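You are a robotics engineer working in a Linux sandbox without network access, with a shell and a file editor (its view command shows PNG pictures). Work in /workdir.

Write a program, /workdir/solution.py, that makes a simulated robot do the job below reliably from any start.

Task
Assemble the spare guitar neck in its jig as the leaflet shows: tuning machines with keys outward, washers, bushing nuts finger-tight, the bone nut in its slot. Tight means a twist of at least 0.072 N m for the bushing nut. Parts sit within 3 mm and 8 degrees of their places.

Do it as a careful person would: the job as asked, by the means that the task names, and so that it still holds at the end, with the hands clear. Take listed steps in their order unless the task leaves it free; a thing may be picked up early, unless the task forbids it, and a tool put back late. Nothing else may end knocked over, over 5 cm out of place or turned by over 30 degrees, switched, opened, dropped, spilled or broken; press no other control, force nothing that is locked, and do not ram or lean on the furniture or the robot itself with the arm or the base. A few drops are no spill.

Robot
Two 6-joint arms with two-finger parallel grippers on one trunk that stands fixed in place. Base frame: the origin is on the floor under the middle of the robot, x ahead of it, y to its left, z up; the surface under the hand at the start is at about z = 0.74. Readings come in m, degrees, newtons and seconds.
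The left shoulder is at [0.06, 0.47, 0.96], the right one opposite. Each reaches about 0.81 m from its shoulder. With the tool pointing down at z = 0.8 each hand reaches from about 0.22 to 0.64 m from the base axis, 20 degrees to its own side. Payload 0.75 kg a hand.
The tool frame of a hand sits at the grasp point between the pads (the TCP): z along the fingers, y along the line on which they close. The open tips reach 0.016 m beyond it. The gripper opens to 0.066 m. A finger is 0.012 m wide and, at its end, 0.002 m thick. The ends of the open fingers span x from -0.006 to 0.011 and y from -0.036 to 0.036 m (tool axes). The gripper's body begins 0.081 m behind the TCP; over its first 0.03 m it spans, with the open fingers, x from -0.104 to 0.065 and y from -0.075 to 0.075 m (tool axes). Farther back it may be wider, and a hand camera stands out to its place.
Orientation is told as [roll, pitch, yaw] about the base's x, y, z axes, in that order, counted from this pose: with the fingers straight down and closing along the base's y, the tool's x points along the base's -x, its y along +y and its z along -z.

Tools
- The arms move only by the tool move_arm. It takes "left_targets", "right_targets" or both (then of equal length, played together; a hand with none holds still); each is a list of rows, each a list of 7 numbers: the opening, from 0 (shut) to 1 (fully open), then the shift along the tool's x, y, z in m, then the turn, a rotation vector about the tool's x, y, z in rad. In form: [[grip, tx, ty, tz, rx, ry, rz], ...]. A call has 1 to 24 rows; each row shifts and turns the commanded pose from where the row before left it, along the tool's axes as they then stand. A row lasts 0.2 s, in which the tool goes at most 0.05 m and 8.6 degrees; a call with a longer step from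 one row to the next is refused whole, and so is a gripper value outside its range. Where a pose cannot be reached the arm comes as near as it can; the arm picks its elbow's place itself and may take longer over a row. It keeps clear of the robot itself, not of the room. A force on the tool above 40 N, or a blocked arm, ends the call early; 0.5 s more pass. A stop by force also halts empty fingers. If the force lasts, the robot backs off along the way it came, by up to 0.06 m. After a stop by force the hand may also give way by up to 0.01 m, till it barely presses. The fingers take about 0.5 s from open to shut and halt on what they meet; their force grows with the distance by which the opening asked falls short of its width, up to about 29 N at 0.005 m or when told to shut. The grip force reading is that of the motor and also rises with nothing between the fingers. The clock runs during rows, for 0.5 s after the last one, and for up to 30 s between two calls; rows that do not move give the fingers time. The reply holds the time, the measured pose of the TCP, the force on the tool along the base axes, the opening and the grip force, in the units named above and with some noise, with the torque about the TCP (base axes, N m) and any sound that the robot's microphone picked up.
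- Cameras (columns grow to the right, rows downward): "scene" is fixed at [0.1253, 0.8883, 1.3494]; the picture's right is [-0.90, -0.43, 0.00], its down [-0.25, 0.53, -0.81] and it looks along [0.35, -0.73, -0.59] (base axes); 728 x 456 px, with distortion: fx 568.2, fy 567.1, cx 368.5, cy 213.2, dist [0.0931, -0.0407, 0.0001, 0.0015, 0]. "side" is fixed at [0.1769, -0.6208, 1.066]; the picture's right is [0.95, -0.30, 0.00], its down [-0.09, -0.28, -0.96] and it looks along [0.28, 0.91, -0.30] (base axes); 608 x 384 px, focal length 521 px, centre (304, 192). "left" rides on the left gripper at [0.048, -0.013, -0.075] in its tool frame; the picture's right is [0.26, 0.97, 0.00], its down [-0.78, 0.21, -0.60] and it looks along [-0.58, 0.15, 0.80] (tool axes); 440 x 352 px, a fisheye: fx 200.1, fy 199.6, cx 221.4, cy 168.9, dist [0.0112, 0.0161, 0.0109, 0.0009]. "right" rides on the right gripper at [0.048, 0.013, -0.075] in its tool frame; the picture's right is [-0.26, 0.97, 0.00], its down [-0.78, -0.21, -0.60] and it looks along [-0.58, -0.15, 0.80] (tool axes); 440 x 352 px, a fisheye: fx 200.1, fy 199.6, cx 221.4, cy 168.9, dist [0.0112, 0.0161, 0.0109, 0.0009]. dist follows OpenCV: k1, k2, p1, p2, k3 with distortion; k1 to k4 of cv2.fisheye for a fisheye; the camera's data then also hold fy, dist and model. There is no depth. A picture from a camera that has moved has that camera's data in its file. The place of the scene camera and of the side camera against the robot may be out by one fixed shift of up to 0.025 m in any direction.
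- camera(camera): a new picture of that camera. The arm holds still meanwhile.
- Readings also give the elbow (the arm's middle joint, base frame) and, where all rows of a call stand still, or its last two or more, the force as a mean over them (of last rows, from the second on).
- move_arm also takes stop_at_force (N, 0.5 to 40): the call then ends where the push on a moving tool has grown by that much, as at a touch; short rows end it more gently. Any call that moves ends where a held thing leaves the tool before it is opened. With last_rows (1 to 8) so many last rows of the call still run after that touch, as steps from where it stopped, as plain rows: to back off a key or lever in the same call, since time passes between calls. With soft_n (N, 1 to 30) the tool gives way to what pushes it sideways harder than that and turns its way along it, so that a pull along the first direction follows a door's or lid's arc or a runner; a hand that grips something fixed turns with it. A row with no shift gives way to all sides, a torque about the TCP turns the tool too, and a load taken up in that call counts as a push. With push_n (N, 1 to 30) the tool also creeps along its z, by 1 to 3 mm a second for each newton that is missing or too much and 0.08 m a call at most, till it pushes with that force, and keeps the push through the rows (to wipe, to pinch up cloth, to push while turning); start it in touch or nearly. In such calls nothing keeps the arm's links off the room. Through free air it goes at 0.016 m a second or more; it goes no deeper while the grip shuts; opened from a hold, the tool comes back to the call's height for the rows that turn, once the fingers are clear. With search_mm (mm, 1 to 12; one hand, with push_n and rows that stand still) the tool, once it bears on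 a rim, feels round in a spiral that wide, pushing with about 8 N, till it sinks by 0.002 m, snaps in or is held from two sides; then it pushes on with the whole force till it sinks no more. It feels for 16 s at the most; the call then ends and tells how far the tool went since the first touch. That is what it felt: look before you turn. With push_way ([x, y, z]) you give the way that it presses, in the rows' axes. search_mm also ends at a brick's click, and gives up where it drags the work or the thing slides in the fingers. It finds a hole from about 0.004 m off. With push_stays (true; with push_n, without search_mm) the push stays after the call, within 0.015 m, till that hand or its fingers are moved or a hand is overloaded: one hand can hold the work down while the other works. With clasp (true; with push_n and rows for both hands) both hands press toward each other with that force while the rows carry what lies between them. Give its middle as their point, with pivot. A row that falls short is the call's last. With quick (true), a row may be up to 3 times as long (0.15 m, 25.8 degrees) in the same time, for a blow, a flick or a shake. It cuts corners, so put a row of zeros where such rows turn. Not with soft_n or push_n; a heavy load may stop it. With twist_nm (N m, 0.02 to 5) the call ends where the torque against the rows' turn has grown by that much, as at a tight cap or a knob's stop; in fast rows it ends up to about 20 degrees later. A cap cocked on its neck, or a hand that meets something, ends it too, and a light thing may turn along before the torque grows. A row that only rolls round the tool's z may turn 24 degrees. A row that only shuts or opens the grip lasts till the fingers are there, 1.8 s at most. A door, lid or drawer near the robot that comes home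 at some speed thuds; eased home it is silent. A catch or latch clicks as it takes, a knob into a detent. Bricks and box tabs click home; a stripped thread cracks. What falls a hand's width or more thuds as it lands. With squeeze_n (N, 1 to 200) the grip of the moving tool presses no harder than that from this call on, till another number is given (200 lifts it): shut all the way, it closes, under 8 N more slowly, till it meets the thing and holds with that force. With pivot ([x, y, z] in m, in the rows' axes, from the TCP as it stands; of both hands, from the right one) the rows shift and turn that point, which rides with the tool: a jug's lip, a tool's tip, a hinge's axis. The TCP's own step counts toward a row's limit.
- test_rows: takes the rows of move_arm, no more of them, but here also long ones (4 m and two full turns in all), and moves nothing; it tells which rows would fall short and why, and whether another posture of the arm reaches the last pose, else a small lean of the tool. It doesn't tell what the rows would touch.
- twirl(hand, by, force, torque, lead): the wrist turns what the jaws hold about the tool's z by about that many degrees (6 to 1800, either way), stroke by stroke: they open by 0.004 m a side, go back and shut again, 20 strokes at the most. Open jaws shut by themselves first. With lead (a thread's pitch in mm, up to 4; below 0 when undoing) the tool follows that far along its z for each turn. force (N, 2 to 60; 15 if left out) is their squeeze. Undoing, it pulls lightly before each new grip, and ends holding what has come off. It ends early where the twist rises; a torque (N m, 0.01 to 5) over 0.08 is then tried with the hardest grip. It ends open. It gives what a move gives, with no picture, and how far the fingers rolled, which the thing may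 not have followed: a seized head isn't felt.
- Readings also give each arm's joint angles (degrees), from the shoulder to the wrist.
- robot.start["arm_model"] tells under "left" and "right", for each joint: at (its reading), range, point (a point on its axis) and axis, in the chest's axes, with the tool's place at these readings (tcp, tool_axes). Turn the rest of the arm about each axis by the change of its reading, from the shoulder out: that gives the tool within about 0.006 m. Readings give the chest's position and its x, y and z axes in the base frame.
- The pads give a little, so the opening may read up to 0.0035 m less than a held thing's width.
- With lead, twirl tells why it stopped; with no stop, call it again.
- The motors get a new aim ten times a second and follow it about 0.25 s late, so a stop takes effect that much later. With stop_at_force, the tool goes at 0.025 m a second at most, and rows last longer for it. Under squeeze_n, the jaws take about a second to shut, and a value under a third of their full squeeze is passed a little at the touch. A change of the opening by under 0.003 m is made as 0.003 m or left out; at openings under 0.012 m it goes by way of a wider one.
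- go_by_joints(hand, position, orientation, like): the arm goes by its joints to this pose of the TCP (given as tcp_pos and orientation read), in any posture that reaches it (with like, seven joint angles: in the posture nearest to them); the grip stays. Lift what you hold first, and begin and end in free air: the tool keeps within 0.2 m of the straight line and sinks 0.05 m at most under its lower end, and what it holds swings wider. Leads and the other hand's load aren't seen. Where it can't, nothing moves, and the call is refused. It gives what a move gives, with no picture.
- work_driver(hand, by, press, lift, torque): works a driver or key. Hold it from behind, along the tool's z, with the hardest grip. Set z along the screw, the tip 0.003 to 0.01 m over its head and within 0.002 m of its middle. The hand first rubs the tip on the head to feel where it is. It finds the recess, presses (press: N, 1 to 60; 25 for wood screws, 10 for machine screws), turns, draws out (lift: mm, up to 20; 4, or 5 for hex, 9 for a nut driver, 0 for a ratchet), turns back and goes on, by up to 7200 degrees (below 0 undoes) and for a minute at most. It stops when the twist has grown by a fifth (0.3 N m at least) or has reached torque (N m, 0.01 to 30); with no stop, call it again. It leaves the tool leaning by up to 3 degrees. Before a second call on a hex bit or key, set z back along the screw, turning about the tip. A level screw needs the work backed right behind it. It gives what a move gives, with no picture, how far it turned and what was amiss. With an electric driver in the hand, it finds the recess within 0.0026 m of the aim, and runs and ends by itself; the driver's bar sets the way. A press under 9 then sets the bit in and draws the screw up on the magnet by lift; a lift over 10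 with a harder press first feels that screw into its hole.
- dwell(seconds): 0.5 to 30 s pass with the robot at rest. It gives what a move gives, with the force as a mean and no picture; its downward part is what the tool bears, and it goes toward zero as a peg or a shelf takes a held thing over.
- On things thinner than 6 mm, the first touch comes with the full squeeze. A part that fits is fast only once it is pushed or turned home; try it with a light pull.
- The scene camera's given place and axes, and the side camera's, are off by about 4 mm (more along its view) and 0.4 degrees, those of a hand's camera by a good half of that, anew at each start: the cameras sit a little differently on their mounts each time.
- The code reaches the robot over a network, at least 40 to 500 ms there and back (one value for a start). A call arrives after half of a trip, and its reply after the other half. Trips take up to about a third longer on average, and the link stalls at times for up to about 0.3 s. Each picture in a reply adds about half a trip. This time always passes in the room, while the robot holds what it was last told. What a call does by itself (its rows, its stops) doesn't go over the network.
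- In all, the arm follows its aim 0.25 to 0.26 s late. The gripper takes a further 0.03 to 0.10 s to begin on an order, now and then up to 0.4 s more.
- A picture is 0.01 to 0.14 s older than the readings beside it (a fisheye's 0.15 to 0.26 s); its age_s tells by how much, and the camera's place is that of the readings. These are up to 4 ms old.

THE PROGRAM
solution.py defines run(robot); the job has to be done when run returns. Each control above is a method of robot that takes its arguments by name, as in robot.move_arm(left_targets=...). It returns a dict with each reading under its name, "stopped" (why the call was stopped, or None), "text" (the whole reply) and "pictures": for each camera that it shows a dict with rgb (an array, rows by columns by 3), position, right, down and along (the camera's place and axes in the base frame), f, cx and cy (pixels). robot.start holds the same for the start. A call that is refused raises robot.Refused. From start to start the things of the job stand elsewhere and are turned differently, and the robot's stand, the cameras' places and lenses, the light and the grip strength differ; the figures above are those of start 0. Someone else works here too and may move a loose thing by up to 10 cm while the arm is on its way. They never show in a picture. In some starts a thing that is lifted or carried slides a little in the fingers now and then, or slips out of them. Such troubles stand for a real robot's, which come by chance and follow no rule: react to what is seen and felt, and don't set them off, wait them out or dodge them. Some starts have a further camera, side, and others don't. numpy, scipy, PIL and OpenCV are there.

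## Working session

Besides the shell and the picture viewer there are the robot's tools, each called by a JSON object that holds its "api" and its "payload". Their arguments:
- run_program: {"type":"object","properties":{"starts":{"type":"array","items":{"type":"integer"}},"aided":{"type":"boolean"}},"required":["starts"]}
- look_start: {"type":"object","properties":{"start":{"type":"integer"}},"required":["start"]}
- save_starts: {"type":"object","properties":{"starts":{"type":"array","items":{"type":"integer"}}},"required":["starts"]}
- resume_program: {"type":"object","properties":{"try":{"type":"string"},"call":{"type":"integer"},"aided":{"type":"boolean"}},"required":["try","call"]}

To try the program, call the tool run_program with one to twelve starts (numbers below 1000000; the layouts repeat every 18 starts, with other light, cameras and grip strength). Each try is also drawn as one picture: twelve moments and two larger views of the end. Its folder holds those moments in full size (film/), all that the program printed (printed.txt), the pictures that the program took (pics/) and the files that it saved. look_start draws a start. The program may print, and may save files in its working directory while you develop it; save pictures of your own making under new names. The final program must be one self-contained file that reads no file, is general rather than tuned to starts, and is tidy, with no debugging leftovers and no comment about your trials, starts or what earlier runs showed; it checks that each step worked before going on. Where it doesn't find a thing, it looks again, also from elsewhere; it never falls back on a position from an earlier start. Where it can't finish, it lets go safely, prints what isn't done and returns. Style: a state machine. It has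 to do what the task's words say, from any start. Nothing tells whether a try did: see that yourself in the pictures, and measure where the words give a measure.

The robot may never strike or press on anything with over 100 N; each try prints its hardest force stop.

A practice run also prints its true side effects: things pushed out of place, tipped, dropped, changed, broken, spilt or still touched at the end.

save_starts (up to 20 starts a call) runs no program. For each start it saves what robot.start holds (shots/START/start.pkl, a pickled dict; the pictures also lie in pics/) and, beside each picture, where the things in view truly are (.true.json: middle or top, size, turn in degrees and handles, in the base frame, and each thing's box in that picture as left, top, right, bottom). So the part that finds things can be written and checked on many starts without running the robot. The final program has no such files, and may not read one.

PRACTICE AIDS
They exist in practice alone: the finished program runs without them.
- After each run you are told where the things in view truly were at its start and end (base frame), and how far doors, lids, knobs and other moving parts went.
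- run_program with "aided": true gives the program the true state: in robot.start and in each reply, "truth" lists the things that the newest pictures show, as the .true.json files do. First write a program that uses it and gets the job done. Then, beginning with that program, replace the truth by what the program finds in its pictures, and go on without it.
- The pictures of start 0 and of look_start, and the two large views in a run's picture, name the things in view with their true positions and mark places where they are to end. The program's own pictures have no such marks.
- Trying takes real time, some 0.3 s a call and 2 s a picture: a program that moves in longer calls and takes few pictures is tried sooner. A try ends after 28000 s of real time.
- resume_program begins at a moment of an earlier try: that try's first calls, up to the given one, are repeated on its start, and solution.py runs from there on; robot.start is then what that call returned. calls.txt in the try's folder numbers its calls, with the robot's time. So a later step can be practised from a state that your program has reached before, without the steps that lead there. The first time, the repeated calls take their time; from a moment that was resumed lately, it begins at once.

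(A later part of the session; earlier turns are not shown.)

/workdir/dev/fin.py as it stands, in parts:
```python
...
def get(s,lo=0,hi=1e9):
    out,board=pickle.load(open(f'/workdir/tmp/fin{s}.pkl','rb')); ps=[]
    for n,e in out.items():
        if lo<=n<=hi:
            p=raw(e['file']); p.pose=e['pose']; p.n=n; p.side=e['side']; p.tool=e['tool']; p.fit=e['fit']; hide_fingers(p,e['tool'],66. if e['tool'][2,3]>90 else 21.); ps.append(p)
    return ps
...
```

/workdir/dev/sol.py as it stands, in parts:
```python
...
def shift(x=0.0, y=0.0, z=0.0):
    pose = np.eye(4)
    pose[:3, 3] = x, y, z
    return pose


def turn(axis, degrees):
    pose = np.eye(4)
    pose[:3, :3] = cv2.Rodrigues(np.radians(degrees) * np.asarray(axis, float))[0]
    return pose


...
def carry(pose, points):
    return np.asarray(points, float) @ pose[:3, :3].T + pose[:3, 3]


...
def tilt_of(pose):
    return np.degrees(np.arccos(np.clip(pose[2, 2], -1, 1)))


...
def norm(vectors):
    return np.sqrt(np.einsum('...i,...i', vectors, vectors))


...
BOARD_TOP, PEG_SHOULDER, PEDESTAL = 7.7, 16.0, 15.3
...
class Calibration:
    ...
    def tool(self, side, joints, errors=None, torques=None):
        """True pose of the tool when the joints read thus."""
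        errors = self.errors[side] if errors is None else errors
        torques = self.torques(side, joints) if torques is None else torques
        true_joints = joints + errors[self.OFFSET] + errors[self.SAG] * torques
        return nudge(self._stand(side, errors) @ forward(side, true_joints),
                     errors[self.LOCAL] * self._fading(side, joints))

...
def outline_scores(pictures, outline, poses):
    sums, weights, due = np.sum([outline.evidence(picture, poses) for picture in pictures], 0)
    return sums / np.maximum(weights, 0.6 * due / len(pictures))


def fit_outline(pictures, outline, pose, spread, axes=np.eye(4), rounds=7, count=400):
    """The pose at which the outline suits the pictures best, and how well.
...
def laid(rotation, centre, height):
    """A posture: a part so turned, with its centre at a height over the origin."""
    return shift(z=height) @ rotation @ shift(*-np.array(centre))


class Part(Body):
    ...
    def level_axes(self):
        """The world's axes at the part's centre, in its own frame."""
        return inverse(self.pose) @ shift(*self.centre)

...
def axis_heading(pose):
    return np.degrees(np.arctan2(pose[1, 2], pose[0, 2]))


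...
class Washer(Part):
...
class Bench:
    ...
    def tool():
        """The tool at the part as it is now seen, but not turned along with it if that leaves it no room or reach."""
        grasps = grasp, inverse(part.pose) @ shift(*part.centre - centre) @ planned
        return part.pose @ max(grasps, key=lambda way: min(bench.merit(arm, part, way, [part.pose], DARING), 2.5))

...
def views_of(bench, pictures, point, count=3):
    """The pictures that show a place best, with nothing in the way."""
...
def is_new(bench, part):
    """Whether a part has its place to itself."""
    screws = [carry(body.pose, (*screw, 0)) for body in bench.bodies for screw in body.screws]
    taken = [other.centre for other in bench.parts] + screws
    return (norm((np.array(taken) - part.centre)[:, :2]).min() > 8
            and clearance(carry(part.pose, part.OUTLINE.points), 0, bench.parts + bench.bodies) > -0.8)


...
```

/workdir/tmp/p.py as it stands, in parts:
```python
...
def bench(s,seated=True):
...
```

```bash
cd /workdir && cat src/f_shop.py; cat dev/fin.py
```

```text
# ---------------------------------------------------------------- the bench: what stands where, and what can be done

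TABLE = (-400, 400, -400, 800)
BACK_LEAN, FORE_LEAN = -36, 48
BERTH, DARING = 12.0, 1.5


class Bench:
    """Both arms and everything on the table."""

    def __init__(self, robot):
        self.jig, self.board, self.neck, self.rest = self.bodies = [make_jig(), make_board(), make_neck(), make_rest()]
        self.robot, self.calibration = robot, Calibration(robot.start, self.bodies)
        self.arms = [Arm(robot, side, self.calibration) for side in SIDES]
        self.left, self.right = self.arms
        self.located, self.parts, self.neck_seated = [], [], False
        self.table, self.oriented, self.lost, self.phantoms, self.failures, self.handy = None, [], [], [], [], []
        self.mislaid = set()
        self.random, self.whim = np.random.default_rng(0), 0.0

    def look(self, arm):
        """A picture from an arm's camera, which also tells where that arm truly is."""
        picture = arm.picture()
        picture.fits = self.calibration.absorb_edges(picture, self.located)
        return picture

    def take(self, arm):
        """Send the other arm out of this one's way."""
        for other in self.arms:
            sign = SIDES[other.side]
            home = self.calibration.base @ shift(300, -380 * sign, 930) @ pointing(20 * sign, 0)
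            if other is not arm and norm(other.pose[:3, 3] - home[:3, 3]) > 40:
                other.travel(home)
        return arm

    def supports(self):
        """What a small part may lie on."""
        return [self.jig, self.board, self.rest] + [self.neck] * self.neck_seated

    def nearer_arm(self, point):
        return min(self.arms, key=lambda arm: norm(point - self.calibration.shoulder(arm.side)))

    def known(self, kind):
        return [part for part in self.parts if isinstance(part, kind)]

    def missing(self, kind):
        return kind.COUNT - len(self.known(kind))

    def loose(self, kind):
        return [part for part in self.known(kind) if part.post is None]

    def open_posts(self, kind):
        return [post for post in POSTS if all(part.post != post for part in self.known(kind))]

    def lose(self, part, in_vain=False):
        """Give up what was known of a part, but for the place near which it is to be sought.

        A place where a hand went in vain is less believed from now on.
        """
        self.parts.remove(part)
        self.lost.append(part)
        self.mislaid.add(type(part))
        self.phantoms += [part] * in_vain

    def mistrust(self, part):
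        return sum(other.NAME == part.NAME and norm(other.centre[:2] - part.centre[:2]) < 8 for other in self.phantoms)

    def on_headstock(self, post, height=0.0, yaw=0.0):
        return upright(*carry(self.neck.pose, (*post, HEAD_THICKNESS + height)), yaw)

    def room(self, arm, pose, opening, spared, heights=(0, 10, 30)):
        """Clearance of a hand that comes down to a pose, from everything but the spared things."""
        points, needed = hand_points(arm.side, opening)
        points = np.concatenate([carry(pose, points) + height * Z for height in heights])
        needed, low = np.tile(needed, len(heights)), points[:, 2] < 75
        if not low.any():
            return 10.0
        obstacles = [thing for thing in self.bodies + self.parts if thing not in spared]
        over_table = (points[:, 2] - needed).min() + 3
        return min(clearance(points[low], needed[low], obstacles, points[:, 2].min() + 0.5), over_table)

    def relief(self, spared, cell=3.0):
        """A function that tells the height of what stands near points; a part that is not found may stand anywhere."""
        def cells(points):
            return np.clip((points[:, :2] - TABLE[::2]) / cell, 0, np.subtract(heights.shape[::-1], 1)).astype(np.int32)

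        unknown = Machine if self.missing(Machine) else Nut
        heights = np.full(table_grid(TABLE, cell).shape[1::-1], unknown.HEIGHT, np.float32)
        solids = [carry(thing.pose, np.r_[prism.lower, prism.upper])
                  for thing in self.bodies + self.parts if thing is not spared for prism in thing.solids]
        for corners in sorted(solids, key=lambda corners: corners[:, 2].max()):
            cv2.fillConvexPoly(heights, cv2.convexHull(cells(corners)), float(max(corners[:, 2].max(), unknown.HEIGHT)))
        heights = cv2.dilate(heights, np.ones((9, 9)))
        return lambda points: heights.T[tuple(cells(points).T)]

    def widest(self, arm, part, pose):
        """The opening for fingers that come or go beside a part: a wide one is less apt to brush it."""
        openings = part.OPENING + np.array([8.0, 4.0]) * (not part.PRESS)
        return next((opening for opening in openings if self.room(arm, pose, opening, [part]) > 2), part.OPENING)

    def merit(self, arm, part, grasp, poses, daring=0.0):
        """How well an arm can hold a part by a grasp in all these poses; below zero where it can't, even if it
        dares to go so much nearer to other things and to stretch a little farther.

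        So that the same way is not tried over and over, a pose of the tool counts for less each time that it has
        failed, and after any trouble the bench's whim blurs the merits.
        """
        if not all(arm.reaches(pose @ grasp, 2 * daring) for pose in poses):
            return -10.0
        room = min(self.room(arm, pose @ grasp, part.OPENING, [part]) for pose in poses)
        slack = LONGEST_REACH - max(arm.stretch(pose @ grasp) for pose in poses)
        roll = abs(self.calibration.joints(arm.side, poses[0] @ grasp, exact=False)[5])
        ease = min(slack, 10) / 10 + 1.5 * abs((poses[0] @ grasp)[2, 2]) ** 4 - 0.1 * roll
        failures = sum(np.abs((tool - poses[0] @ grasp) * [25, 25, 25, 1]).max() < 8 for tool in self.failures)
        if room < -daring:
            return room
        return (min(room, 3.0) + daring + ease) * 0.6 ** failures * (1 - self.whim * self.random.random())

    def best_turn(self, arm, part, grasp, pose):
        """Of the poses that are alike for a part, the best for a grasp, with its merit."""
        poses = [pose @ turn(Z, angle) for angle in part.turns(pose)]
        return max(((self.merit(arm, part, grasp, [pose]), pose) for pose in poses), key=lambda entry: entry[0])

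    def ways(self, part, rate, grasps=None):
        """Arms and grasps for a part, the best first, each with the merit that rate gives it."""
        grasps = part.grasps(part.pose) if grasps is None else grasps
        return best_first((rate(arm, grasp), arm, grasp) for arm in self.arms for grasp in grasps)

    def best_way(self, part, ways, pose):
        """Of these ways, the best that also works where the part has this pose."""
        best = (0.0, None, None)
        for merit, arm, grasp in ways:
            if merit > best[0]:
                there = self.best_turn(arm, part, grasp, pose)[0]
                best = max(best, (min(merit, there), arm, grasp), key=lambda way: way[0])
        return best

    def foreseen(self):
        """The bench as it will be with the machines and the neck in the jig, but without the loose parts."""
        later, neck = copy.copy(self), copy.copy(self.neck)
        neck.pose = NECK_SEATED
        later.bodies = [neck if body is self.neck else body for body in self.bodies]
        later.parts = [Machine(pocket_pose(post)) for post in POSTS]
        return later

    def inside_table(self, points):
        """How far these points lie from the table's edge."""
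        return (self.table.levels[2:] - points @ self.table.normals[2:].T).min(-1)

    def free_room(self, part, pose):
        """Clearance of a part that comes down to a pose, from everything else and from the table's edge."""
        corners = np.concatenate([carry(pose, part.corners) + height * Z for height in range(0, 41, 10)])
        others = [thing for thing in self.bodies + self.parts if thing is not part]
        return min(clearance(corners, 2.0, others), self.inside_table(corners).min() / 8)

    def spare_places(self, near):
        """Places on the bare table between the robot and the jig, the nearest to a point first."""
        places = table_grid((-294, -50, -220, 560), 12.0)[:, ::2].reshape(-1, 3)
        places = places[(surface(places, self.bodies) == 0) & (self.inside_table(places) > 15)]
        return places[np.argsort(norm(places[:, :2] - near[:2]))]

    def stopover(self, part, rate):
        """How to take a part and where to put it down, so that it can be taken on well: merit, arm, grasp, pose."""
        first_ways, last_ways = self.takings(part), self.ways(part, rate, part.grasps(np.eye(4)))
        between = np.mean([self.calibration.shoulder(side) for side in SIDES], 0) + 330 * X
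        best = (0.0, None, None, None)
        for count, place in enumerate(self.spare_places(between) if first_ways and last_ways else []):
            for yaw in range(0, 360 // len(part.TURNS), 15):
                pose = upright(*place, yaw)
                room = self.free_room(part, pose)
                if room > best[0]:
                    onward = self.best_way(part, last_ways, pose)[0]
                    if onward > best[0]:
                        merit, arm, grasp = self.best_way(part, first_ways, pose)
                        best = max(best, (min(merit, onward, room), arm, grasp, pose), key=lambda way: way[0])
            if best[0] > 0 and best[0] > min(3.5, first_ways[0][0], last_ways[0][0]) - count / 40:
                break
        merit, arm, grasp, pose = best
        return merit, arm, grasp, self.best_turn(arm, part, grasp, pose)[1] if merit else None

    def resting_poses(self, arm, part, grasp, lean, slant=0):
        """Roomy poses on the table, the nearest first, in which an arm can set a part down with its tool at a lean and
        at a slant to the side."""
        later = self.foreseen()
        others = later.parts + [other for other in self.parts if other is not part]
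        for place in self.spare_places(part.centre):
            roomy = min(clearance(place + np.c_[circle(14), np.full(12, height)], 0, later.bodies + later.parts)
                        for height in (2, 25)) > 9 and self.inside_table(place) > 35
            for yaw in sorted(range(-180, 180, 15), key=abs) * bool(roomy):
                tool = pointing(arm.bearing(place) + yaw, lean) @ turn(X, slant)
                pose = tool @ inverse(grasp)
                lowest = np.r_[carry(pose, part.corners), carry(tool, TIP_CORNERS)][:, 2].min()
                pose = shift(*(place - carry(pose, part.CENTRE))[:2], -lowest) @ pose
                if (arm.reaches(shift(z=SAFE_HEIGHT) @ pose @ grasp) and self.free_room(part, pose) > 4.5
                        and all(gap(type(part)(pose), other) > BERTH + 6 for other in others)
                        and self.merit(arm, part, grasp, [pose]) > 3.5 * (1 - self.whim)):
                    yield pose

    def pinches(self, part, pose, side, leans):
        """Ways to pinch a part that lies astray, with the tool facing where the part's axis points, or turned aside."""
        inverted = tilt_of(pose) > 160
        yaws = heading(pose) + np.array(part.TURNS) if inverted else [axis_heading(pose)]
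        ways = []
        for yaw, lean in itertools.product(np.add(yaws, side), leans):
            point = carry(pose, part.HANDLE) + 2.5 * pointing(yaw, lean)[:3, 2]
            point[2] = max(point[2], surface(point, self.supports()) + 0.4 + tip_rise(lean))
            grasp = inverse(pose) @ grip_at(point, yaw, lean)
            ways += [(self.merit(arm, part, grasp, [pose, shift(z=40) @ pose]), arm, grasp) for arm in self.arms]
        return best_first(ways)

    def tippings(self, part, pose):
        """Ways to tip a part by nearly a quarter turn: it is taken with the hand leaning back and set down with it
        leaning forward, or the other way round. Each gives the arm, the grasp and the lean at the end."""
        for less in range(0, part.TIPPING_SLACK + 1, 8):
            for side, first, last in ((0, BACK_LEAN + less, FORE_LEAN), (180, FORE_LEAN - less, BACK_LEAN)):
                yield from ((arm, grasp, last) for _, arm, grasp in self.pinches(part, pose, side, [first])[:3])

    def takings(self, part, makeshifts=True):
        """All ways to take a part as it lies, the best first."""
        if astray(part.pose):
            ways = [way for side in (0, 180) for way in self.pinches(part, part.pose, side, range(-32, 45, 4))]
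        else:
            ways = self.ways(part, lambda arm, grasp: self.best_turn(arm, part, grasp, part.pose)[0])
        if makeshifts and max((way[0] for way in ways), default=0) < 4:
            poses = [part.pose, shift(z=40) @ part.pose]
            ways += self.ways(part, lambda arm, grasp: 0.6 * self.merit(arm, part, grasp, poses, DARING),
                              part.makeshifts())
        return best_first(ways)

    def rearrangement(self, part):
        """A move that leaves a part lying better, if there is one: arm, grasp and the pose in which to set it down.

        One that would stay astray is tipped. Any other, or one that can't be tipped there, is taken to a roomy place.
        """
        moves = [(arm, grasp, lean_of(part.pose @ grasp)) for _, arm, grasp in self.takings(part)[:4]]
        tippings = self.tippings(part, part.pose) if astray(part.settled(part.pose)) else []
        for arm, grasp, lean in itertools.chain(tippings, moves):
            for pose in self.resting_poses(arm, part, grasp, lean):
                then = part.settled(pose)
                tipped = abs(tilt_of(then) - tilt_of(part.pose)) > 30
                changed = tipped or norm(carry(then, part.CENTRE) - part.centre) > 25
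                if changed and (not astray(then) or all(any(self.tippings(part, nudge(then, [0, 0, 0, 0, 0, yaw])))
                                                        for yaw in (-0.15, 0.15))):
                    return arm, grasp, pose
        return None

    def haven(self, washer):
        """The nearest place, at best on its own level, at which upright fingers could take a flat washer."""
        start, grasp = washer.pose[:3, 3], washer.grasps(np.eye(4))[0]
        places = table_grid((-160, 160, -160, 160), 8.0).reshape(-1, 3) + start
        places[:, 2] = surface(places, self.supports())
        for place in places[np.argsort(norm((places - start) * [1, 1, 4]))]:
            arm = self.nearer_arm(place)
            if (place[2] < start[2] + 1 and arm.stretch(shift(*place) @ grasp) < LONGEST_REACH - 14
                    and np.ptp(surface(place + np.c_[circle(9), np.zeros(12)], self.supports())) < 1
                    and self.free_room(washer, shift(*place + 4 * Z)) > 0
                    and self.best_turn(arm, washer, grasp, shift(*place))[0] > 3.5):
                return place
        return start

    def slides(self, washer):
        """Straight ways along which a flat washer can slide, each with how much nearer it comes to its haven."""
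        others = [thing for thing in self.bodies + self.parts if thing is not washer]
        start, haven = washer.pose[:3, 3], self.haven(washer)
        around = np.c_[circle(14 if haven[2] < start[2] - 3 else 4), np.zeros(12)]

        def room(way):
            return clearance(washer.centre + way + np.c_[circle(8.2, 24), np.zeros(24)], 0, others, start[2] + 1)

        for direction in circle(4, 36):
            for way in np.outer(range(1, 26), np.r_[direction, 0]):
                if room(way) < min(room(0 * way), 0) - 0.3:
                    break
                levels = surface(start + way + around, self.supports())
                left = np.hypot(norm((haven - start - way)[:2]), 4 * np.abs(levels - haven[2]).max())
                yield norm((haven - start) * [1, 1, 4]) - left - 2, way
                if levels.max() < start[2] - 3:
                    break

    def dragging(self, washer):
        """How to drag a flat washer by a fingertip in its hole, if that helps: the arm, the tool's pose and the way."""
        for _, way in best_first(self.slides(washer))[:40]:
            for lean, yaw, arm in itertools.product((28, 36, 20), (0, 20, -20, 45, -45, 70, -70), self.arms):
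                facing = upright(*washer.pose[:3, 3], arm.bearing(washer.centre) + yaw)
                tool = facing @ shift(-0.8) @ corner_grip(0, 0, lean)
                poses = [shift(*way * share) @ tool for share in np.linspace(0, 1, 2 + int(norm(way) / 8))]
                if (all(map(arm.reaches, poses + [shift(z=40) @ tool]))
                        and all(self.room(arm, pose, 0, [washer]) > 0 for pose in poses)):
                    return arm, tool, way
        return None

    def neighbours(self, parts):
        return [other for other in self.parts if other.post is None and other not in parts
                and any(gap(other, part) < 25 for part in parts)]

    def in_the_way(self):
        """Loose parts that crowd an empty pocket, and those that can hardly be taken once the neck is in."""
        later, seats = self.foreseen(), [Machine(pocket_pose(post)) for post in self.open_posts(Machine)[:1]]
        for part in self.parts:
            if part.post is None and any(gap(part, seat) < BERTH for seat in seats):
                yield part
        for part in self.loose(Nut) + self.loose(Washer):
            then = 3 if part in self.handy else max((way[0] for way in later.takings(part, False)), default=0)
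            if then >= 3:
                self.handy.append(part)
            elif max((way[0] for way in self.takings(part)), default=0) > then + 0.5:
                yield part

    def choose(self, parts, posts, rate):
        """The next move for parts of one kind, if any: part, post, arm, grasp and, if it takes two stages, a stopover.

        The parts are shared out among the posts so that as many as possible go straight there.
        """
        rates = [remembered(functools.partial(rate, post)) for post in posts]
        plans = []
        for part in parts:
            taking = remembered(lambda arm, grasp: self.best_turn(arm, part, grasp, part.pose)[0])
            plans.append([(self.ways(part, lambda arm, grasp: giving(arm, grasp) > 0 and min(
                giving(arm, grasp), taking(arm, grasp))) + [(0.0, None, None)])[0] for giving in rates])
        merits = np.array([[plan[0] for plan in row] for row in plans])
        pairs = sorted(zip(*linear_sum_assignment(-np.sqrt(merits))), key=lambda pair: pair[1])
        for row, column in pairs:
            if merits[row, column] > 2.5:
                return parts[row], posts[column], *plans[row][column][1:], None
        row, column = np.unravel_index(merits.argmax(), merits.shape)
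        best = (merits[row, column], parts[row], posts[column], *plans[row][column][1:], None)
        for row in sorted(range(len(parts)), key=lambda row: -parts[row].pose[1, 3]):
            column = dict(pairs).get(row, 0)
            merit, *move = self.stopover(parts[row], rates[column])
            best = max(best, (0.7 * merit, parts[row], posts[column], *move), key=lambda plan: plan[0])
            if best[0] > 2:
                break
        return best[1:] if best[0] > 0 else None


def best_first(ways):
    return sorted((way for way in ways if way[0] > 0), key=lambda way: -way[0])


def gap(first, second):
    """About how far two things lie apart, up to 30 mm."""
    pairs = (first, second), (second, first)
    return 20 + min(clearance(carry(one.pose, one.corners), 20, [other]) for one, other in pairs)


def remembered(rate):
    """The same rating of an arm and a grasp, worked out only once for each."""
    known = {}

    def recall(arm, grasp):
        key = arm.side, grasp.tobytes()
        if key not in known:
            known[key] = rate(arm, grasp)
        return known[key]

    return recall
"""Calibrated pictures of a run of the final build (no log)."""
import json,glob,pickle,os,sys
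from logs import *
def files(run):
    fs=sorted((f for f in glob.glob(f'/workdir/runs/{run}/pics/*.png') if not f.split('/')[-1].startswith('000')),key=lambda f:int(f.split('/')[-1].split('_')[0]))
    ns=[int(l.split()[0]) for l in open(f'/workdir/runs/{run}/calls.txt') if l.split() and l.split()[-1]=='camera']
    return list(zip(ns,fs))
def raw(f): return Picture(dict(json.load(open(f[:-4]+'.json')),rgb=cv2.imread(f)[...,::-1]))
def calibrate(s,shifted=(0,0),seated=1e9,step=1):
    run='072_start%d'%s; start=pickle.load(open(f'/workdir/shots/{s}/start.pkl','rb'))
    class R: pass
    r=R(); r.start=start; b=Bench(r); cal=b.calibration
    cal.set_origin(shift(517.1+shifted[0],-25.25+shifted[1],740))
    b.neck.pose=shift(115.9,0,22); b.board.pose=shift(-134.1,35); b.rest.pose=shift(115.9,0,0); cal.loosen(b.board,[1,1,.01,.01,.01,.3])
    pts=np.array([(x,y,15.0) for x in(-40,40) for y in(-60,150)]); cnt={'left':0,'right':0}; out={}
    for n,f in files(run):
        side=f[:-4].split('_')[-1]
        if side not in cnt: continue
        cnt[side]+=1
        if cnt[side]==1: continue
        p=raw(f); j=backward(side,p.pose@inverse(cal.mounts[side])); p.side,p.joints=side,j
        p.pose=cal.camera(side,j); hide_fingers(p,cal.tool(side,j),66.)
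        if cnt[side]==2:
            T=search_body([p],b.jig,0.0,(-200,200,-250,750),np.arange(-12,13,4))[1]
            cal.absorb_points(p,pts,p.project(carry(T,pts)),4.0)
        if n>seated: b.neck.pose=NECK_SEATED
        fit={}
        if cnt[side]<25 or cnt[side]%step==0: fit=cal.absorb_edges(p,[b.jig] if cnt[side]<5 else [b.jig,b.board])
        out[n]=dict(file=f,side=side,pose=p.pose,tool=cal.tool(side,j),fit=np.sum(list(fit.values()),0) if fit else None)
    pickle.dump((out,b.board.pose),open(f'/workdir/tmp/fin{s}.pkl','wb'))
def get(s,lo=0,hi=1e9):
    out,board=pickle.load(open(f'/workdir/tmp/fin{s}.pkl','rb')); ps=[]
    for n,e in out.items():
        if lo<=n<=hi:
            p=raw(e['file']); p.pose=e['pose']; p.n=n; p.side=e['side']; p.tool=e['tool']; p.fit=e['fit']; hide_fingers(p,e['tool'],66. if e['tool'][2,3]>90 else 21.); ps.append(p)
    return ps
def index(s):
    out,board=pickle.load(open(f'/workdir/tmp/fin{s}.pkl','rb')); return out
if __name__=='__main__':
    s=int(sys.argv[1]); calibrate(s,(-50,-100) if s==412 else (0,0),step=int(sys.argv[2]))
```

```bash
cd /workdir && grep -n -i "peg" src/*.py | head -20; grep -n "def make_board" -A22 src/b_kit.py; grep -n "def outline_scores" -A32 src/e_parts.py; grep -n "def fit_outline" -A28 src/e_parts.py; nproc
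```

```text
src/b_kit.py:11:BOARD_TOP, PEG_SHOULDER, PEDESTAL = 7.7, 16.0, 15.3
src/b_kit.py:92:    """The parts board with its brass pins, its stepped pegs and the bone nut's pedestal."""
src/b_kit.py:96:                 for x, radius, top in ((-20, 2.3, 16), (20, 5.5, PEG_SHOULDER), (20, 3.3, 21))]
src/e_parts.py:266:    ON_BOARD = [(shift(z=PEG_SHOULDER - BOARD_TOP), range(1)), (laid(turn(Y, 35), CENTRE, 5.3), range(0, 360, 30))]
src/e_parts.py:278:        on_peg = abs(pose[2, 3] - PEG_SHOULDER) < 2
src/e_parts.py:279:        leans = range(12, 45, 4) if tilt_of(pose) > 10 else range(0, 29 if on_peg else 1, 4)
91:def make_board():
92-    """The parts board with its brass pins, its stepped pegs and the bone nut's pedestal."""
93-    rows = np.arange(-75, 106, 36)
94-    return Body([Prism(rectangle(-40, 40, -145, 145), 0, BOARD_TOP, 'board', 'tbv')],
95-                [Prism(circle(radius, 8) + (x, y), BOARD_TOP, top) for y in rows
96-                 for x, radius, top in ((-20, 2.3, 16), (20, 5.5, PEG_SHOULDER), (20, 3.3, 21))]
97-                + [Prism(rectangle(-9, 9, -118, -108), BOARD_TOP, 15)], [(0, -138.2), (0, 138.2)])
98-
99-
100-def make_neck():
101-    """The neck's origin lies under the headstock, in the middle of its six holes."""
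102-    half = [(25.5, -83.4), (38.2, -66.2), (38.8, -15), (37.3, 57.8), (21.8, 89.8)]
103-    head = Prism([(0, -90.2)] + half + [(-x, y) for x, y in half[::-1]], 0, HEAD_THICKNESS, 'maple', 'tb')
104-    fretboard = [(21, SLOT[1]), (27.7, 570.7), (-27.7, 570.7), (-21, SLOT[1])]
105-    shaft = [(21, 89.8)] + fretboard[1:3] + [(-21, 89.8)]
106-    return Body([head, Prism(fretboard, SLOT_FLOOR, FRETBOARD_TOP, 'rosewood', 't'),
107-                 Prism(shaft, 6, SLOT_FLOOR, 'maple'),
108-                 Prism(rectangle(-21, 21, 91.5, SLOT[0]), SLOT_FLOOR, LIP_TOP, 'rosewood')])
109-
110-
111-def make_rest():
112-    return Body([Prism(rectangle(-33, 33, 60, 87), 0, REST_TOP, 'felt'),
113-                 Prism(rectangle(-33, 33, 510, 540), 0, REST_TOP, 'felt'),
91:def outline_scores(pictures, outline, poses):
92-    sums, weights, due = np.sum([outline.evidence(picture, poses) for picture in pictures], 0)
93-    return sums / np.maximum(weights, 0.6 * due / len(pictures))
94-
95-
96-def fit_outline(pictures, outline, pose, spread, axes=np.eye(4), rounds=7, count=400):
97-    """The pose at which the outline suits the pictures best, and how well.
98-
99-    It is sought within about this spread along and about some axes, which are given in the part's frame.
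100-    """
101-    random = np.random.default_rng(0)
102-    mean, root = np.zeros(6), np.diag(np.asarray(spread, float))
103-    for index in range(rounds):
104-        steps = mean + random.standard_normal((count * (3 if index == 0 else 1), 6)) @ root.T
105-        steps[0] = mean
106-        moves = np.tile(np.eye(4), (len(steps), 1, 1))
107-        moves[:, :3, :3], moves[:, :3, 3] = Rotation.from_rotvec(steps[:, 3:], degrees=True).as_matrix(), steps[:, :3]
108-        poses = pose @ axes @ moves @ inverse(axes)
109-        scores = outline_scores(pictures, outline, poses)
110-        order = np.argsort(0.01 * ((steps / (np.asarray(spread) + 1e-3)) ** 2).sum(1) - scores)
111-        elite = steps[order[:12]]
112-        mean = elite[0] if index < 2 else elite.mean(0)
113-        root = np.linalg.cholesky(np.cov(elite.T) + 0.12 * root @ root.T + 1e-12 * np.eye(6))
114-    return poses[order[0]], float(scores[order[0]])
115-
116-
117-def stadium(half_width, half_length, count=7):
118-    """Corners of a rectangle whose ends along y are rounded off."""
119-    angles = np.linspace(0, np.pi, count)
120-    cap = np.c_[half_width * np.cos(angles), half_length - half_width + half_width * np.sin(angles)]
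121-    return np.r_[cap, -cap]
122-
123-
96:def fit_outline(pictures, outline, pose, spread, axes=np.eye(4), rounds=7, count=400):
97-    """The pose at which the outline suits the pictures best, and how well.
98-
99-    It is sought within about this spread along and about some axes, which are given in the part's frame.
100-    """
101-    random = np.random.default_rng(0)
102-    mean, root = np.zeros(6), np.diag(np.asarray(spread, float))
103-    for index in range(rounds):
104-        steps = mean + random.standard_normal((count * (3 if index == 0 else 1), 6)) @ root.T
105-        steps[0] = mean
106-        moves = np.tile(np.eye(4), (len(steps), 1, 1))
107-        moves[:, :3, :3], moves[:, :3, 3] = Rotation.from_rotvec(steps[:, 3:], degrees=True).as_matrix(), steps[:, :3]
108-        poses = pose @ axes @ moves @ inverse(axes)
109-        scores = outline_scores(pictures, outline, poses)
110-        order = np.argsort(0.01 * ((steps / (np.asarray(spread) + 1e-3)) ** 2).sum(1) - scores)
111-        elite = steps[order[:12]]
112-        mean = elite[0] if index < 2 else elite.mean(0)
113-        root = np.linalg.cholesky(np.cov(elite.T) + 0.12 * root @ root.T + 1e-12 * np.eye(6))
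114-    return poses[order[0]], float(scores[order[0]])
115-
116-
117-def stadium(half_width, half_length, count=7):
118-    """Corners of a rectangle whose ends along y are rounded off."""
119-    angles = np.linspace(0, np.pi, count)
120-    cap = np.c_[half_width * np.cos(angles), half_length - half_width + half_width * np.sin(angles)]
121-    return np.r_[cap, -cap]
122-
123-
124-def grooved(block):
2
```

```bash
cd /workdir && cat > tmp/q.py <<'E'
from fin import *
import sol,time
sys.path.insert(0,'/workdir/tmp')
from p import bench
s=int(sys.argv[1]); b=bench(s)
P=laid(turn(Y,65),Washer.CENTRE,7.3)
for lo,hi in {405:[(590,605),(722,782),(782,842),(842,902),(902,962)],407:[(510,534),(725,785),(785,845),(845,905),(905,965)]}[s]:
    ps=[p for p in get(s,lo,hi) if p.tool[2,3]>85]; row=[]
    for y in range(-75,106,36):
        peg=carry(b.board.pose,(20,y,BOARD_TOP)); views=views_of(b,ps,peg+8*Z)
        if not views: row.append(None); continue
        poses=np.array([shift(*peg)@turn(Z,yaw)@shift(x)@P for yaw in range(0,360,10) for x in (6,7)])
        w=Washer(poses[outline_scores(views,Washer.OUTLINE,poses).argmax()])
        w.pose,w.score=fit_outline(views,w.outline,w.pose,(.5,.5,.3,3,3,4),w.level_axes(),5,60)
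        row.append((round(w.score,2),len(views),round(axis_heading(w.pose)),round(tilt_of(w.pose)),round(norm((w.centre-peg)[:2]),1),int(is_new(b,w))))
    print(s,lo,*row)
E
(dev/py tmp/q.py 405 & dev/py tmp/q.py 407; wait) 2>&1 | sort | cut -c1-260
```

```text
405 590 (0.48, 3, -25, 68, np.float64(8.0), 1) (0.14, 3, -8, 63, np.float64(7.4), 1) (-0.1, 3, -135, 68, np.float64(5.6), 1) (0.38, 3, 159, 64, np.float64(6.1), 1) (0.28, 3, 33, 67, np.float64(5.6), 1) (0.01, 3, 147, 64, np.float64(7.0), 1)
405 722 (0.03, 3, -134, 65, np.float64(5.4), 1) (0.19, 3, -18, 65, np.float64(5.9), 1) (0.01, 3, -127, 66, np.float64(6.7), 1) (0.14, 3, 167, 64, np.float64(7.6), 1) (0.17, 3, -9, 68, np.float64(5.3), 1) (0.03, 3, 161, 64, np.float64(7.2), 1)
405 782 (-0.03, 3, 151, 68, np.float64(6.6), 1) (0.03, 3, 159, 66, np.float64(5.4), 1) (-0.01, 3, 150, 68, np.float64(5.8), 1) (0.11, 3, 175, 62, np.float64(6.3), 1) (-0.06, 3, 149, 63, np.float64(6.3), 1) (0.01, 3, -151, 65, np.float64(5.4), 1)
405 842 (0.08, 2, -124, 65, np.float64(6.4), 1) (0.05, 3, -132, 66, np.float64(6.6), 1) (0.02, 3, -124, 66, np.float64(7.2), 1) (0.18, 2, -180, 63, np.float64(5.7), 1) (-0.04, 3, -143, 66, np.float64(7.3), 1) (0.11, 3, -2, 67, np.float64(6.1), 1)
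405 902 (0.01, 3, 164, 66, np.float64(5.6), 1) (0.13, 2, 129, 63, np.float64(5.7), 1) (0.1, 1, 153, 64, np.float64(6.3), 1) (0.11, 3, 30, 65, np.float64(6.9), 1) (-0.04, 3, 149, 67, np.float64(6.6), 1) (0.08, 3, -99, 66, np.float64(5.6), 1)
407 510 (0.33, 3, -16, 66, np.float64(5.6), 1) (0.07, 3, 152, 63, np.float64(7.5), 1) (0.16, 3, -130, 66, np.float64(4.7), 1) (0.05, 3, -39, 68, np.float64(6.1), 1) (0.34, 3, 166, 66, np.float64(7.0), 1) (0.06, 3, -71, 66, np.float64(7.0), 1)
407 725 (0.09, 3, -135, 66, np.float64(4.8), 1) (0.13, 3, -133, 68, np.float64(5.5), 1) (0.26, 3, -44, 67, np.float64(6.0), 1) (0.1, 2, -142, 66, np.float64(6.5), 1) (0.53, 3, 167, 65, np.float64(5.4), 1) (0.04, 3, -114, 63, np.float64(6.0), 1)
407 785 (-0.02, 3, 162, 65, np.float64(5.3), 1) (0.16, 3, 9, 64, np.float64(6.1), 1) (0.18, 3, 17, 67, np.float64(6.2), 1) (-0.02, 3, 156, 68, np.float64(5.9), 1) (0.22, 3, 47, 64, np.float64(6.5), 1) (-0.0, 3, -164, 64, np.float64(6.2), 1)
407 845 (0.12, 2, -134, 67, np.float64(6.5), 1) (0.08, 3, -135, 65, np.float64(7.7), 1) (0.02, 3, -108, 66, np.float64(5.8), 1) (0.19, 2, 21, 69, np.float64(6.0), 1) (0.56, 3, 159, 66, np.float64(6.6), 1) (0.14, 3, -114, 65, np.float64(4.6), 1)
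407 905 (0.04, 3, 162, 65, np.float64(5.6), 1) (0.16, 2, 0, 64, np.float64(7.2), 1) (0.19, 2, -10, 61, np.float64(7.1), 1) (0.01, 3, 178, 64, np.float64(7.3), 1) (0.24, 3, 54, 67, np.float64(5.9), 1) (0.03, 3, 177, 66, np.float64(7.1), 1)
```

```bash
cd /workdir && (timeout 100 dev/py tmp/p.py 405 > tmp/o405 & timeout 100 dev/py tmp/p.py 407 > tmp/o407; wait); cat tmp/o405 tmp/o407 | sed 's/np.float64//g; s/array//g; s/np\.//g' | cut -c1-250; sed -n 1,90p src/e_parts.py
```

```text
405 590 [((0.92), ([-120.,   72.,   15.]), 65, False_, True_), ((0.89), ([-120.,   72.,   15.]), 65, True_, True_), ((0.67), ([-121.,   73.,   17.]), 0, True_, False_)] | other steep [((1.34), ([-129.,   33.,   15.]), 65, True_, True_), ((1.17), ([-1
   free 0.95 [-119.2   71.8   14.8] 65 135
405 722 [((0.71), ([-120.,   72.,   15.]), 65, True_, True_), ((0.69), ([-120.,   72.,   15.]), 65, True_, True_)] | other steep [((1.19), ([-124.,  -83.,   15.]), 65, True_, True_), ((1.09), ([-135.,  176.,   15.]), 65, True_, False_)]
   free 0.82 [-119.6   72.    15.6] 59 134
405 782 [((0.78), ([-120.,   72.,   15.]), 65, False_, True_), ((0.75), ([-120.,   71.,   15.]), 65, False_, True_)] | other steep [((0.94), ([-131.,  -78.,   15.]), 65, True_, False_), ((0.81), ([-120.,  -78.,   15.]), 65, True_, False_)]
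   free 0.8 [-119.8   71.7   15. ] 65 137
405 842 [((0.77), ([-119.,   72.,   15.]), 65, True_, True_), ((0.75), ([-120.,   72.,   15.]), 65, True_, True_)] | other steep [((1.84), ([-135.,  -84.,   15.]), 65, True_, True_), ((1.24), ([-121.,  -83.,   15.]), 65, True_, True_)]
   free 0.87 [-119.3   72.1   15.1] 62 133
405 902 [((0.84), ([-121.,   73.,   15.]), 65, True_, True_), ((0.82), ([-120.,   72.,   15.]), 65, True_, True_)] | other steep [((1.21), ([-137.,  175.,   15.]), 65, True_, False_), ((1.2), ([-136.,  175.,   15.]), 65, True_, False_)]
   free 0.88 [-120.6   72.9   14.7] 70 126
407 510 [((0.74), ([-119.,  107.,   15.]), 65, False_, True_), ((0.7), ([-119.,  107.,   15.]), 65, False_, True_)] | other steep [((1.22), ([-138.,    2.,   15.]), 65, True_, True_), ((1.07), ([-102.,  -38.,   15.]), 65, True_, True_)]
   free 0.76 [-119.3  107.4   14.9] 64 141
407 725 [((1.01), ([-120.,  107.,   15.]), 65, False_, True_), ((0.91), ([-119.,  108.,   15.]), 65, False_, True_), ((0.68), ([-121.,  108.,   13.]), 35, False_, False_)] | other steep [((1.22), ([-136.,  176.,   15.]), 65, True_, False_), ((1.21), 
   free 1.1 [-119.1  107.4   14.6] 66 143
407 785 [((0.91), ([-119.,  108.,   15.]), 65, False_, True_), ((0.87), ([-119.,  108.,   15.]), 65, False_, True_)] | other steep [((0.89), ([-130.,  -79.,   15.]), 65, True_, False_), ((0.84), ([-146.,  -78.,   15.]), 65, True_, False_)]
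   free 0.96 [-119.2  107.4   14.6] 66 138
407 845 [((0.87), ([-119.,  108.,   15.]), 65, False_, True_), ((0.76), ([-119.,  107.,   15.]), 65, False_, True_), ((0.67), ([-121.,  106.,   15.]), 65, True_, True_)] | other steep [((1.15), ([-140.,  -84.,   15.]), 65, True_, True_), ((1.08), ([-
   free 0.98 [-119.2  107.4   14.2] 64 141
407 905 [((0.82), ([-119.,  107.,   15.]), 65, False_, True_)] | other steep [((1.19), ([-138.,  175.,   15.]), 65, True_, False_), ((1.19), ([-135.,  175.,   15.]), 65, True_, False_)]
   free 0.84 [-119.5  107.3   15.2] 64 142


# ---------------------------------------------------------------- the small parts and how they are seen

class Outline:
    """Edges by which a bright metal part is recognised; either side of an edge may be the darker one.

    No point counts for more than cap, so that one strong edge of something else does not pass for the part.
    """

    def __init__(self, *solids, cap=np.inf):
        self.solids, self.cap = solids, cap
        self.points, self.ways, self.radii, self.weights = np.zeros((0, 3)), np.zeros((0, 3)), np.zeros(0), np.zeros(0)

    def _add(self, points, ways, radius, weight):
        self.points, self.ways = np.r_[self.points, points], np.r_[self.ways, ways / norm(ways)[:, None]]
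        self.radii, self.weights = np.r_[self.radii, [radius] * len(ways)], np.r_[self.weights, [weight] * len(ways)]
        return self

    def rim(self, corners, height, weight=1.0, each=1):
        """A level polygon, with so many points on each side."""
        corners = np.c_[corners, np.full(len(corners), height)]
        sides = np.repeat(np.roll(corners, -1, 0) - corners, each, 0)
        shares = np.tile((np.arange(each) + 1) / (each + 1), len(corners))[:, None]
        return self._add(np.repeat(corners, each, 0) + shares * sides, sides, 0.0, weight)

    def rod(self, start, end, radius, weight=1.0, count=6):
        points, ways = np.linspace(start, end, count), np.tile(np.subtract(end, start), (count, 1))
        return self._add(points, ways, radius, weight)._add(points, ways, -radius, weight)

    def box(self, prism, weight=1.0, each=4):
        for start, end in zip(prism.lower, prism.upper):
            self._add(np.linspace(start, end, 5)[1:-1], np.tile(end - start, (3, 1)), 0.0, weight)
        return self.rim(prism.outline, prism.bottom, weight, each).rim(prism.outline, prism.top, weight, each)

    def seen_from(self, eye):
        """Points, directions and weights of the edges that show to an eye, given in the part's own frame."""
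        sideways = np.cross(self.ways, eye - self.points)
        points = self.points + self.radii[:, None] * sideways / (norm(sideways)[:, None] + 1e-9)
        distances, shown = norm(points - eye), np.ones(len(points), bool)
        for solid in self.solids:
            entries, exits = solid.crossing(eye, (points - eye) / distances[:, None])
            shown &= np.minimum(exits.min(0), distances) - entries.max(0) < 0.8
        return points[shown], self.ways[shown], self.weights[shown]

    def evidence(self, picture, poses):
        """For poses near the first: the sum of a picture's edges along the outline, the weight seen and that due."""
        points, ways, weights = self.seen_from(carry(inverse(poses[0]), picture.eye))
        pixels, ahead = picture.project(carry(poses[0], [points, points + 0.1 * ways]))
        shown, sums = picture.shows(pixels), np.zeros(len(poses))
        if shown.any():
            cosine, sine = np.float32((ahead - pixels)[shown].T / (norm(ahead - pixels)[shown] + 1e-9))
            right, both, down = picture.edges(picture.project_all(poses, points[shown])).transpose(2, 0, 1)
            across = np.maximum(right * sine ** 2 - both * (2 * sine * cosine) + down * cosine ** 2, 0)
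            lengthwise = np.maximum(right + down - across, 0)
            contrast = np.log((np.sqrt(across) + 0.02) / (np.sqrt(lengthwise) + 0.02))
            sums = np.minimum(contrast, self.cap) @ weights[shown]
        return np.broadcast_arrays(sums, weights[shown].sum(), weights.sum())


class Glint:
    """A polished part that lies on its side mirrors the table and has no clear outline.

    Each of its pieces shows as a busy patch in calm surroundings, with a bright streak along its middle. A piece is a
    rod, given by its ends along the part's x and z and by its radius.
    """

    def __init__(self, *pieces):
        rods = [(np.linspace(start, end, 5), radius) for start, end, radius in pieces]
        self.patches = np.array([line[:, None] + np.outer((-0.8, 0, 0.8), (line[-1] - line[0])[::-1] * [-1, 1])
                                 * radius / norm(line[-1] - line[0]) for line, radius in rods])
        grid = table_grid((-20, 50, -15, 55), 2.5).reshape(-1, 3)[:, :2]
        apart = norm(grid[:, None] - self.patches.reshape(-1, 2)).min(1)
        self.ring = grid[(apart > 5) & (apart < 7)]

    def evidence(self, picture, poses):
        up = poses[0][2, :3]
        axes = np.array([np.cross(up, Z) * np.sign(up[1]), Z])
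        patches, ring = (picture.project_all(poses, points.reshape(-1, 2) @ axes + 1.5 * up)
                         for points in (self.patches, self.ring))
        if not picture.shows(patches[0]).all():
            return np.broadcast_arrays(np.zeros(len(poses)), 0.0, 1.0)
        inside, outside = (np.minimum(np.log(np.sqrt(picture.edges(pixels)[..., ::2].sum(-1)) + 0.03), -1.5)
                           for pixels in (patches, ring[:, picture.shows(ring[0])]))
        light = np.log(picture.read(patches).mean(-1) + 30).reshape(len(poses), -1, 5, 3)
        streak = np.clip(light[..., 1] - light[..., ::2].max(-1), -0.1, 0.3)
        pieces = inside.reshape(len(poses), -1, 15).mean(2) + 2 * streak.mean(2)
        return np.broadcast_arrays(1.1 * np.tanh((pieces.mean(1) + pieces.min(1)) / 2 - outside.mean(1)), 1.0, 1.0)
```

```bash
cd /workdir && cat > tmp/q.py <<'E'
from fin import *
import sol,time
sys.path.insert(0,'/workdir/tmp')
from p import bench
s=int(sys.argv[1]); b=bench(s)
P=laid(turn(Y,65),Washer.CENTRE,7.3)
for lo,hi in {405:[(590,605),(722,782),(782,842),(842,902),(902,962)],407:[(510,534),(725,785),(785,845),(845,905),(905,965)]}[s]:
    ps=[p for p in get(s,lo,hi) if p.tool[2,3]>85]; row=[]
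    for y in range(-75,106,36):
        peg=carry(b.board.pose,(20,y,BOARD_TOP)); views=views_of(b,ps,peg+8*Z)
        if not views: row.append(None); continue
        poses=[shift(*peg)@turn(Z,yaw)@shift(6.6)@P for yaw in range(0,360,6)]
        w=Washer(max(poses,key=lambda p:outline_scores(views,Washer.OUTLINE,p[None])[0]))
        w.pose,w.score=fit_outline(views,w.outline,w.pose,(.5,.5,.3,2,2,3),w.level_axes(),5,60)
        row.append('(%.2f %d %d %.1f)'%(w.score,round(axis_heading(w.pose)),round(tilt_of(w.pose)),norm((w.centre-peg)[:2])))
    print(s,lo,*row)
E
(dev/py tmp/q.py 405 & dev/py tmp/q.py 407; wait) 2>&1 | sort | cut -c1-260
```

```text
405 590 (0.48 -73 66 6.4) (0.16 -48 65 7.1) (0.26 -72 65 5.5) (0.87 136 65 6.5) (0.28 47 66 5.7) (0.44 56 69 6.6)
405 722 (0.20 -49 65 6.6) (0.14 -24 65 6.5) (0.30 -60 66 6.2) (0.59 140 63 7.0) (0.16 114 66 6.5) (0.10 101 66 6.3)
405 782 (0.15 -145 66 6.3) (0.26 -115 66 5.9) (0.18 67 65 6.5) (0.76 140 65 6.3) (0.11 -140 65 6.5) (0.10 36 66 6.5)
405 842 (0.25 -48 65 6.4) (0.21 -49 65 6.8) (0.13 17 65 6.6) (0.82 135 64 6.2) (0.24 -71 65 6.4) (0.14 94 65 6.5)
405 902 (0.11 83 65 6.6) (0.39 -113 66 5.5) (0.24 5 65 7.0) (0.80 136 64 6.2) (0.13 49 66 6.4) (0.15 76 64 6.2)
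407 510 (0.30 -8 66 6.2) (0.12 -5 64 6.6) (0.16 -73 66 6.4) (0.08 -14 65 6.8) (0.68 145 64 6.0) (0.11 101 65 6.8)
407 725 (0.18 -65 65 6.4) (0.20 92 65 6.1) (0.19 -62 66 6.6) (0.25 -56 66 6.4) (0.93 141 64 5.6) (0.13 29 65 6.8)
407 785 (0.14 -72 65 6.3) (0.22 -116 66 6.1) (0.19 6 65 6.5) (0.13 -77 65 7.0) (0.87 138 66 5.7) (0.10 95 65 6.6)
407 845 (0.19 -48 65 6.8) (0.21 -66 65 6.5) (0.13 114 66 6.1) (0.29 -72 65 6.6) (0.75 142 64 5.9) (0.19 97 66 6.6)
407 905 (0.12 91 66 6.6) (0.26 -115 65 6.5) (0.22 -132 64 5.8) (0.19 -107 66 6.4) (0.82 143 64 5.7) (0.13 54 66 6.3)
```

```bash
cd /workdir && ls -t exp | head -5; for f in $(ls -t exp/*.py | head -2); do echo "== $f"; cat $f; done; cat build.py; grep -n "class Calibration" -A32 src/c_hand.py; sed -n 575,606p runs/072_start405/calls.txt | cut -c1-100; grep -n "" runs/072_start405/printed.txt | head -8
```

```text
x1.py
cap.py
carry.py
corr.py
a1.py
== exp/x1.py
import time as _time
_t0=_time.time()
def STOP(job):
    return _time.time()-_t0>4*60 or job.state==job.nuts
def experiment(robot):
    global surface,_t0
    _t0=_time.time()
    if robot.start['clock']>1300:
        job=replay(robot,'066_start394',770); real=surface; import sys
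        def surface(points,bodies):
            return 99.0 if robot.n<770 and sys._getframe(1).f_code.co_name=='pick' else real(points,bodies)
    else: job=restore(robot,'/workdir/runs/062_start377/state_447.pkl')
    job.run()
== exp/cap.py
import time as _time
_t0=_time.time()
def STOP(job):
    if _time.time()-_t0>130*60: print('wall clock cap'); return True
import sys,glob
parts=[open(f).read() for f in sorted(glob.glob('/workdir/src/*.py'))]
out='/workdir/solution.py'
args=sys.argv[1:]
open('/workdir/dev/sol.py','w').write(''.join(parts)+'\n\ndef debug(*a): pass\ndef milestone(*a): pass\n')
if args!=['lib']:
    if args and args!=['final']: parts+=['\n\n'+open('/workdir/exp/hooks.py').read()]+['\n\n'+open(a).read() for a in args if a!='dev']
    if args==['final']: parts=[''.join(l for l in p.splitlines(True) if not l.strip().startswith(('debug(','milestone('))) for p in parts]
    open(out,'w').write(''.join(parts)); compile(''.join(parts),out,'exec')
111:class Calibration:
112-    """Kalman filter for the errors of both arms and for the poses of the things that are tracked.
113-
114-    Each arm has offsets and sag at its joints, a shifted base, a shifted camera and a small local error, which
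115-    fades as the arm goes away from where it last took a picture.
116-    """
117-
118-    OFFSET, SAG, BASE, MOUNT, LOCAL = (slice(6 * index, 6 * index + 6) for index in range(5))
119-    SPREAD = np.r_[np.radians([0.4, 0.7, 0.7, 1.2, 2.5, 3.5]), np.radians([1e-3, 0.05, 0.1, 0.5, 0.5, 0.5]),
120-                   6, 3, 3, np.radians([0.3, 0.3, 0.3]), 2.5, 2.5, 2.5, np.radians([0.25, 0.25, 0.25]),
121-                   0.35, 0.35, 0.35, np.radians([0.09, 0.09, 0.09])]
122-
123-    def __init__(self, start, bodies):
124-        self.bodies, self.base = bodies, shift(z=-TABLE_HEIGHT)
125-        self.errors = {side: np.zeros(30) for side in SIDES}
126-        self.rows = {'left': slice(0, 30), 'right': slice(30, 60)}
127-        self.last_look = {side: np.zeros(6) for side in SIDES}
128-        self.loads = {side: 0.0 for side in SIDES}
129-        self.mounts = {side: inverse(read_pose(start, side)) @ Picture(start['pictures'][side]).pose for side in SIDES}
130-        self.covariance = np.diag(np.r_[self.SPREAD, self.SPREAD, np.zeros(6 * len(bodies))] ** 2)
131-
132-    def set_origin(self, origin):
133-        """Make a pose that is roughly known in the base frame the origin of the world."""
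134-        self.base = inverse(origin)
135-        for axis, spread in ((0, 30), (1, 30), (2, 5), (5, np.radians(5))):
136-            common = np.zeros(len(self.covariance))
137-            for side in SIDES:
138-                step = spread * np.eye(6)[axis]
139-                common[self.rows[side]][self.BASE] = step + np.r_[np.cross(step[3:], self._root(side)[:3, 3]), 0, 0, 0]
140-            self.covariance += np.outer(common, common)
141-
142-    def loosen(self, body, spread):
143-        """Forget what was learnt of a body's pose; it is now known to this spread in mm and degrees."""
575 968.5 s camera
576 969.6 s go_by_joints
577 970.4 s move_arm
578 971.3 s go_by_joints
579 972.2 s move_arm
580 973.6 s move_arm
581 975.5 s move_arm
582 976.5 s move_arm
583 977.5 s move_arm
584 978.4 s go_by_joints
585 979.6 s move_arm
586 981.7 s move_arm
587 985.8 s move_arm
588 990.2 s move_arm
589 990.4 s camera
590 992.8 s move_arm
591 992.9 s camera
592 995.8 s move_arm
593 995.9 s camera
594 998.1 s move_arm
595 998.2 s camera
596 1000.6 s move_arm
597 1000.8 s camera
598 1002.9 s move_arm
599 1003.1 s camera
600 1006.9 s move_arm
601 1010.3 s move_arm
602 1010.5 s camera
603 1013.0 s move_arm
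604 1013.2 s camera
605 1020.6 s move_arm
606 1020.8 s camera
1:In state machines: a tuning machine does not go into its pocket
2:In state washers: the fingers have missed a washer
3:In state washers: no loose washer is in sight
4:In state washers: no loose washer is in sight
5:In state washers: no loose washer is in sight
6:In state washers: no loose washer is in sight
7:In state washers: no loose washer is in sight
8:In state washers: no washer can be brought to its place
```

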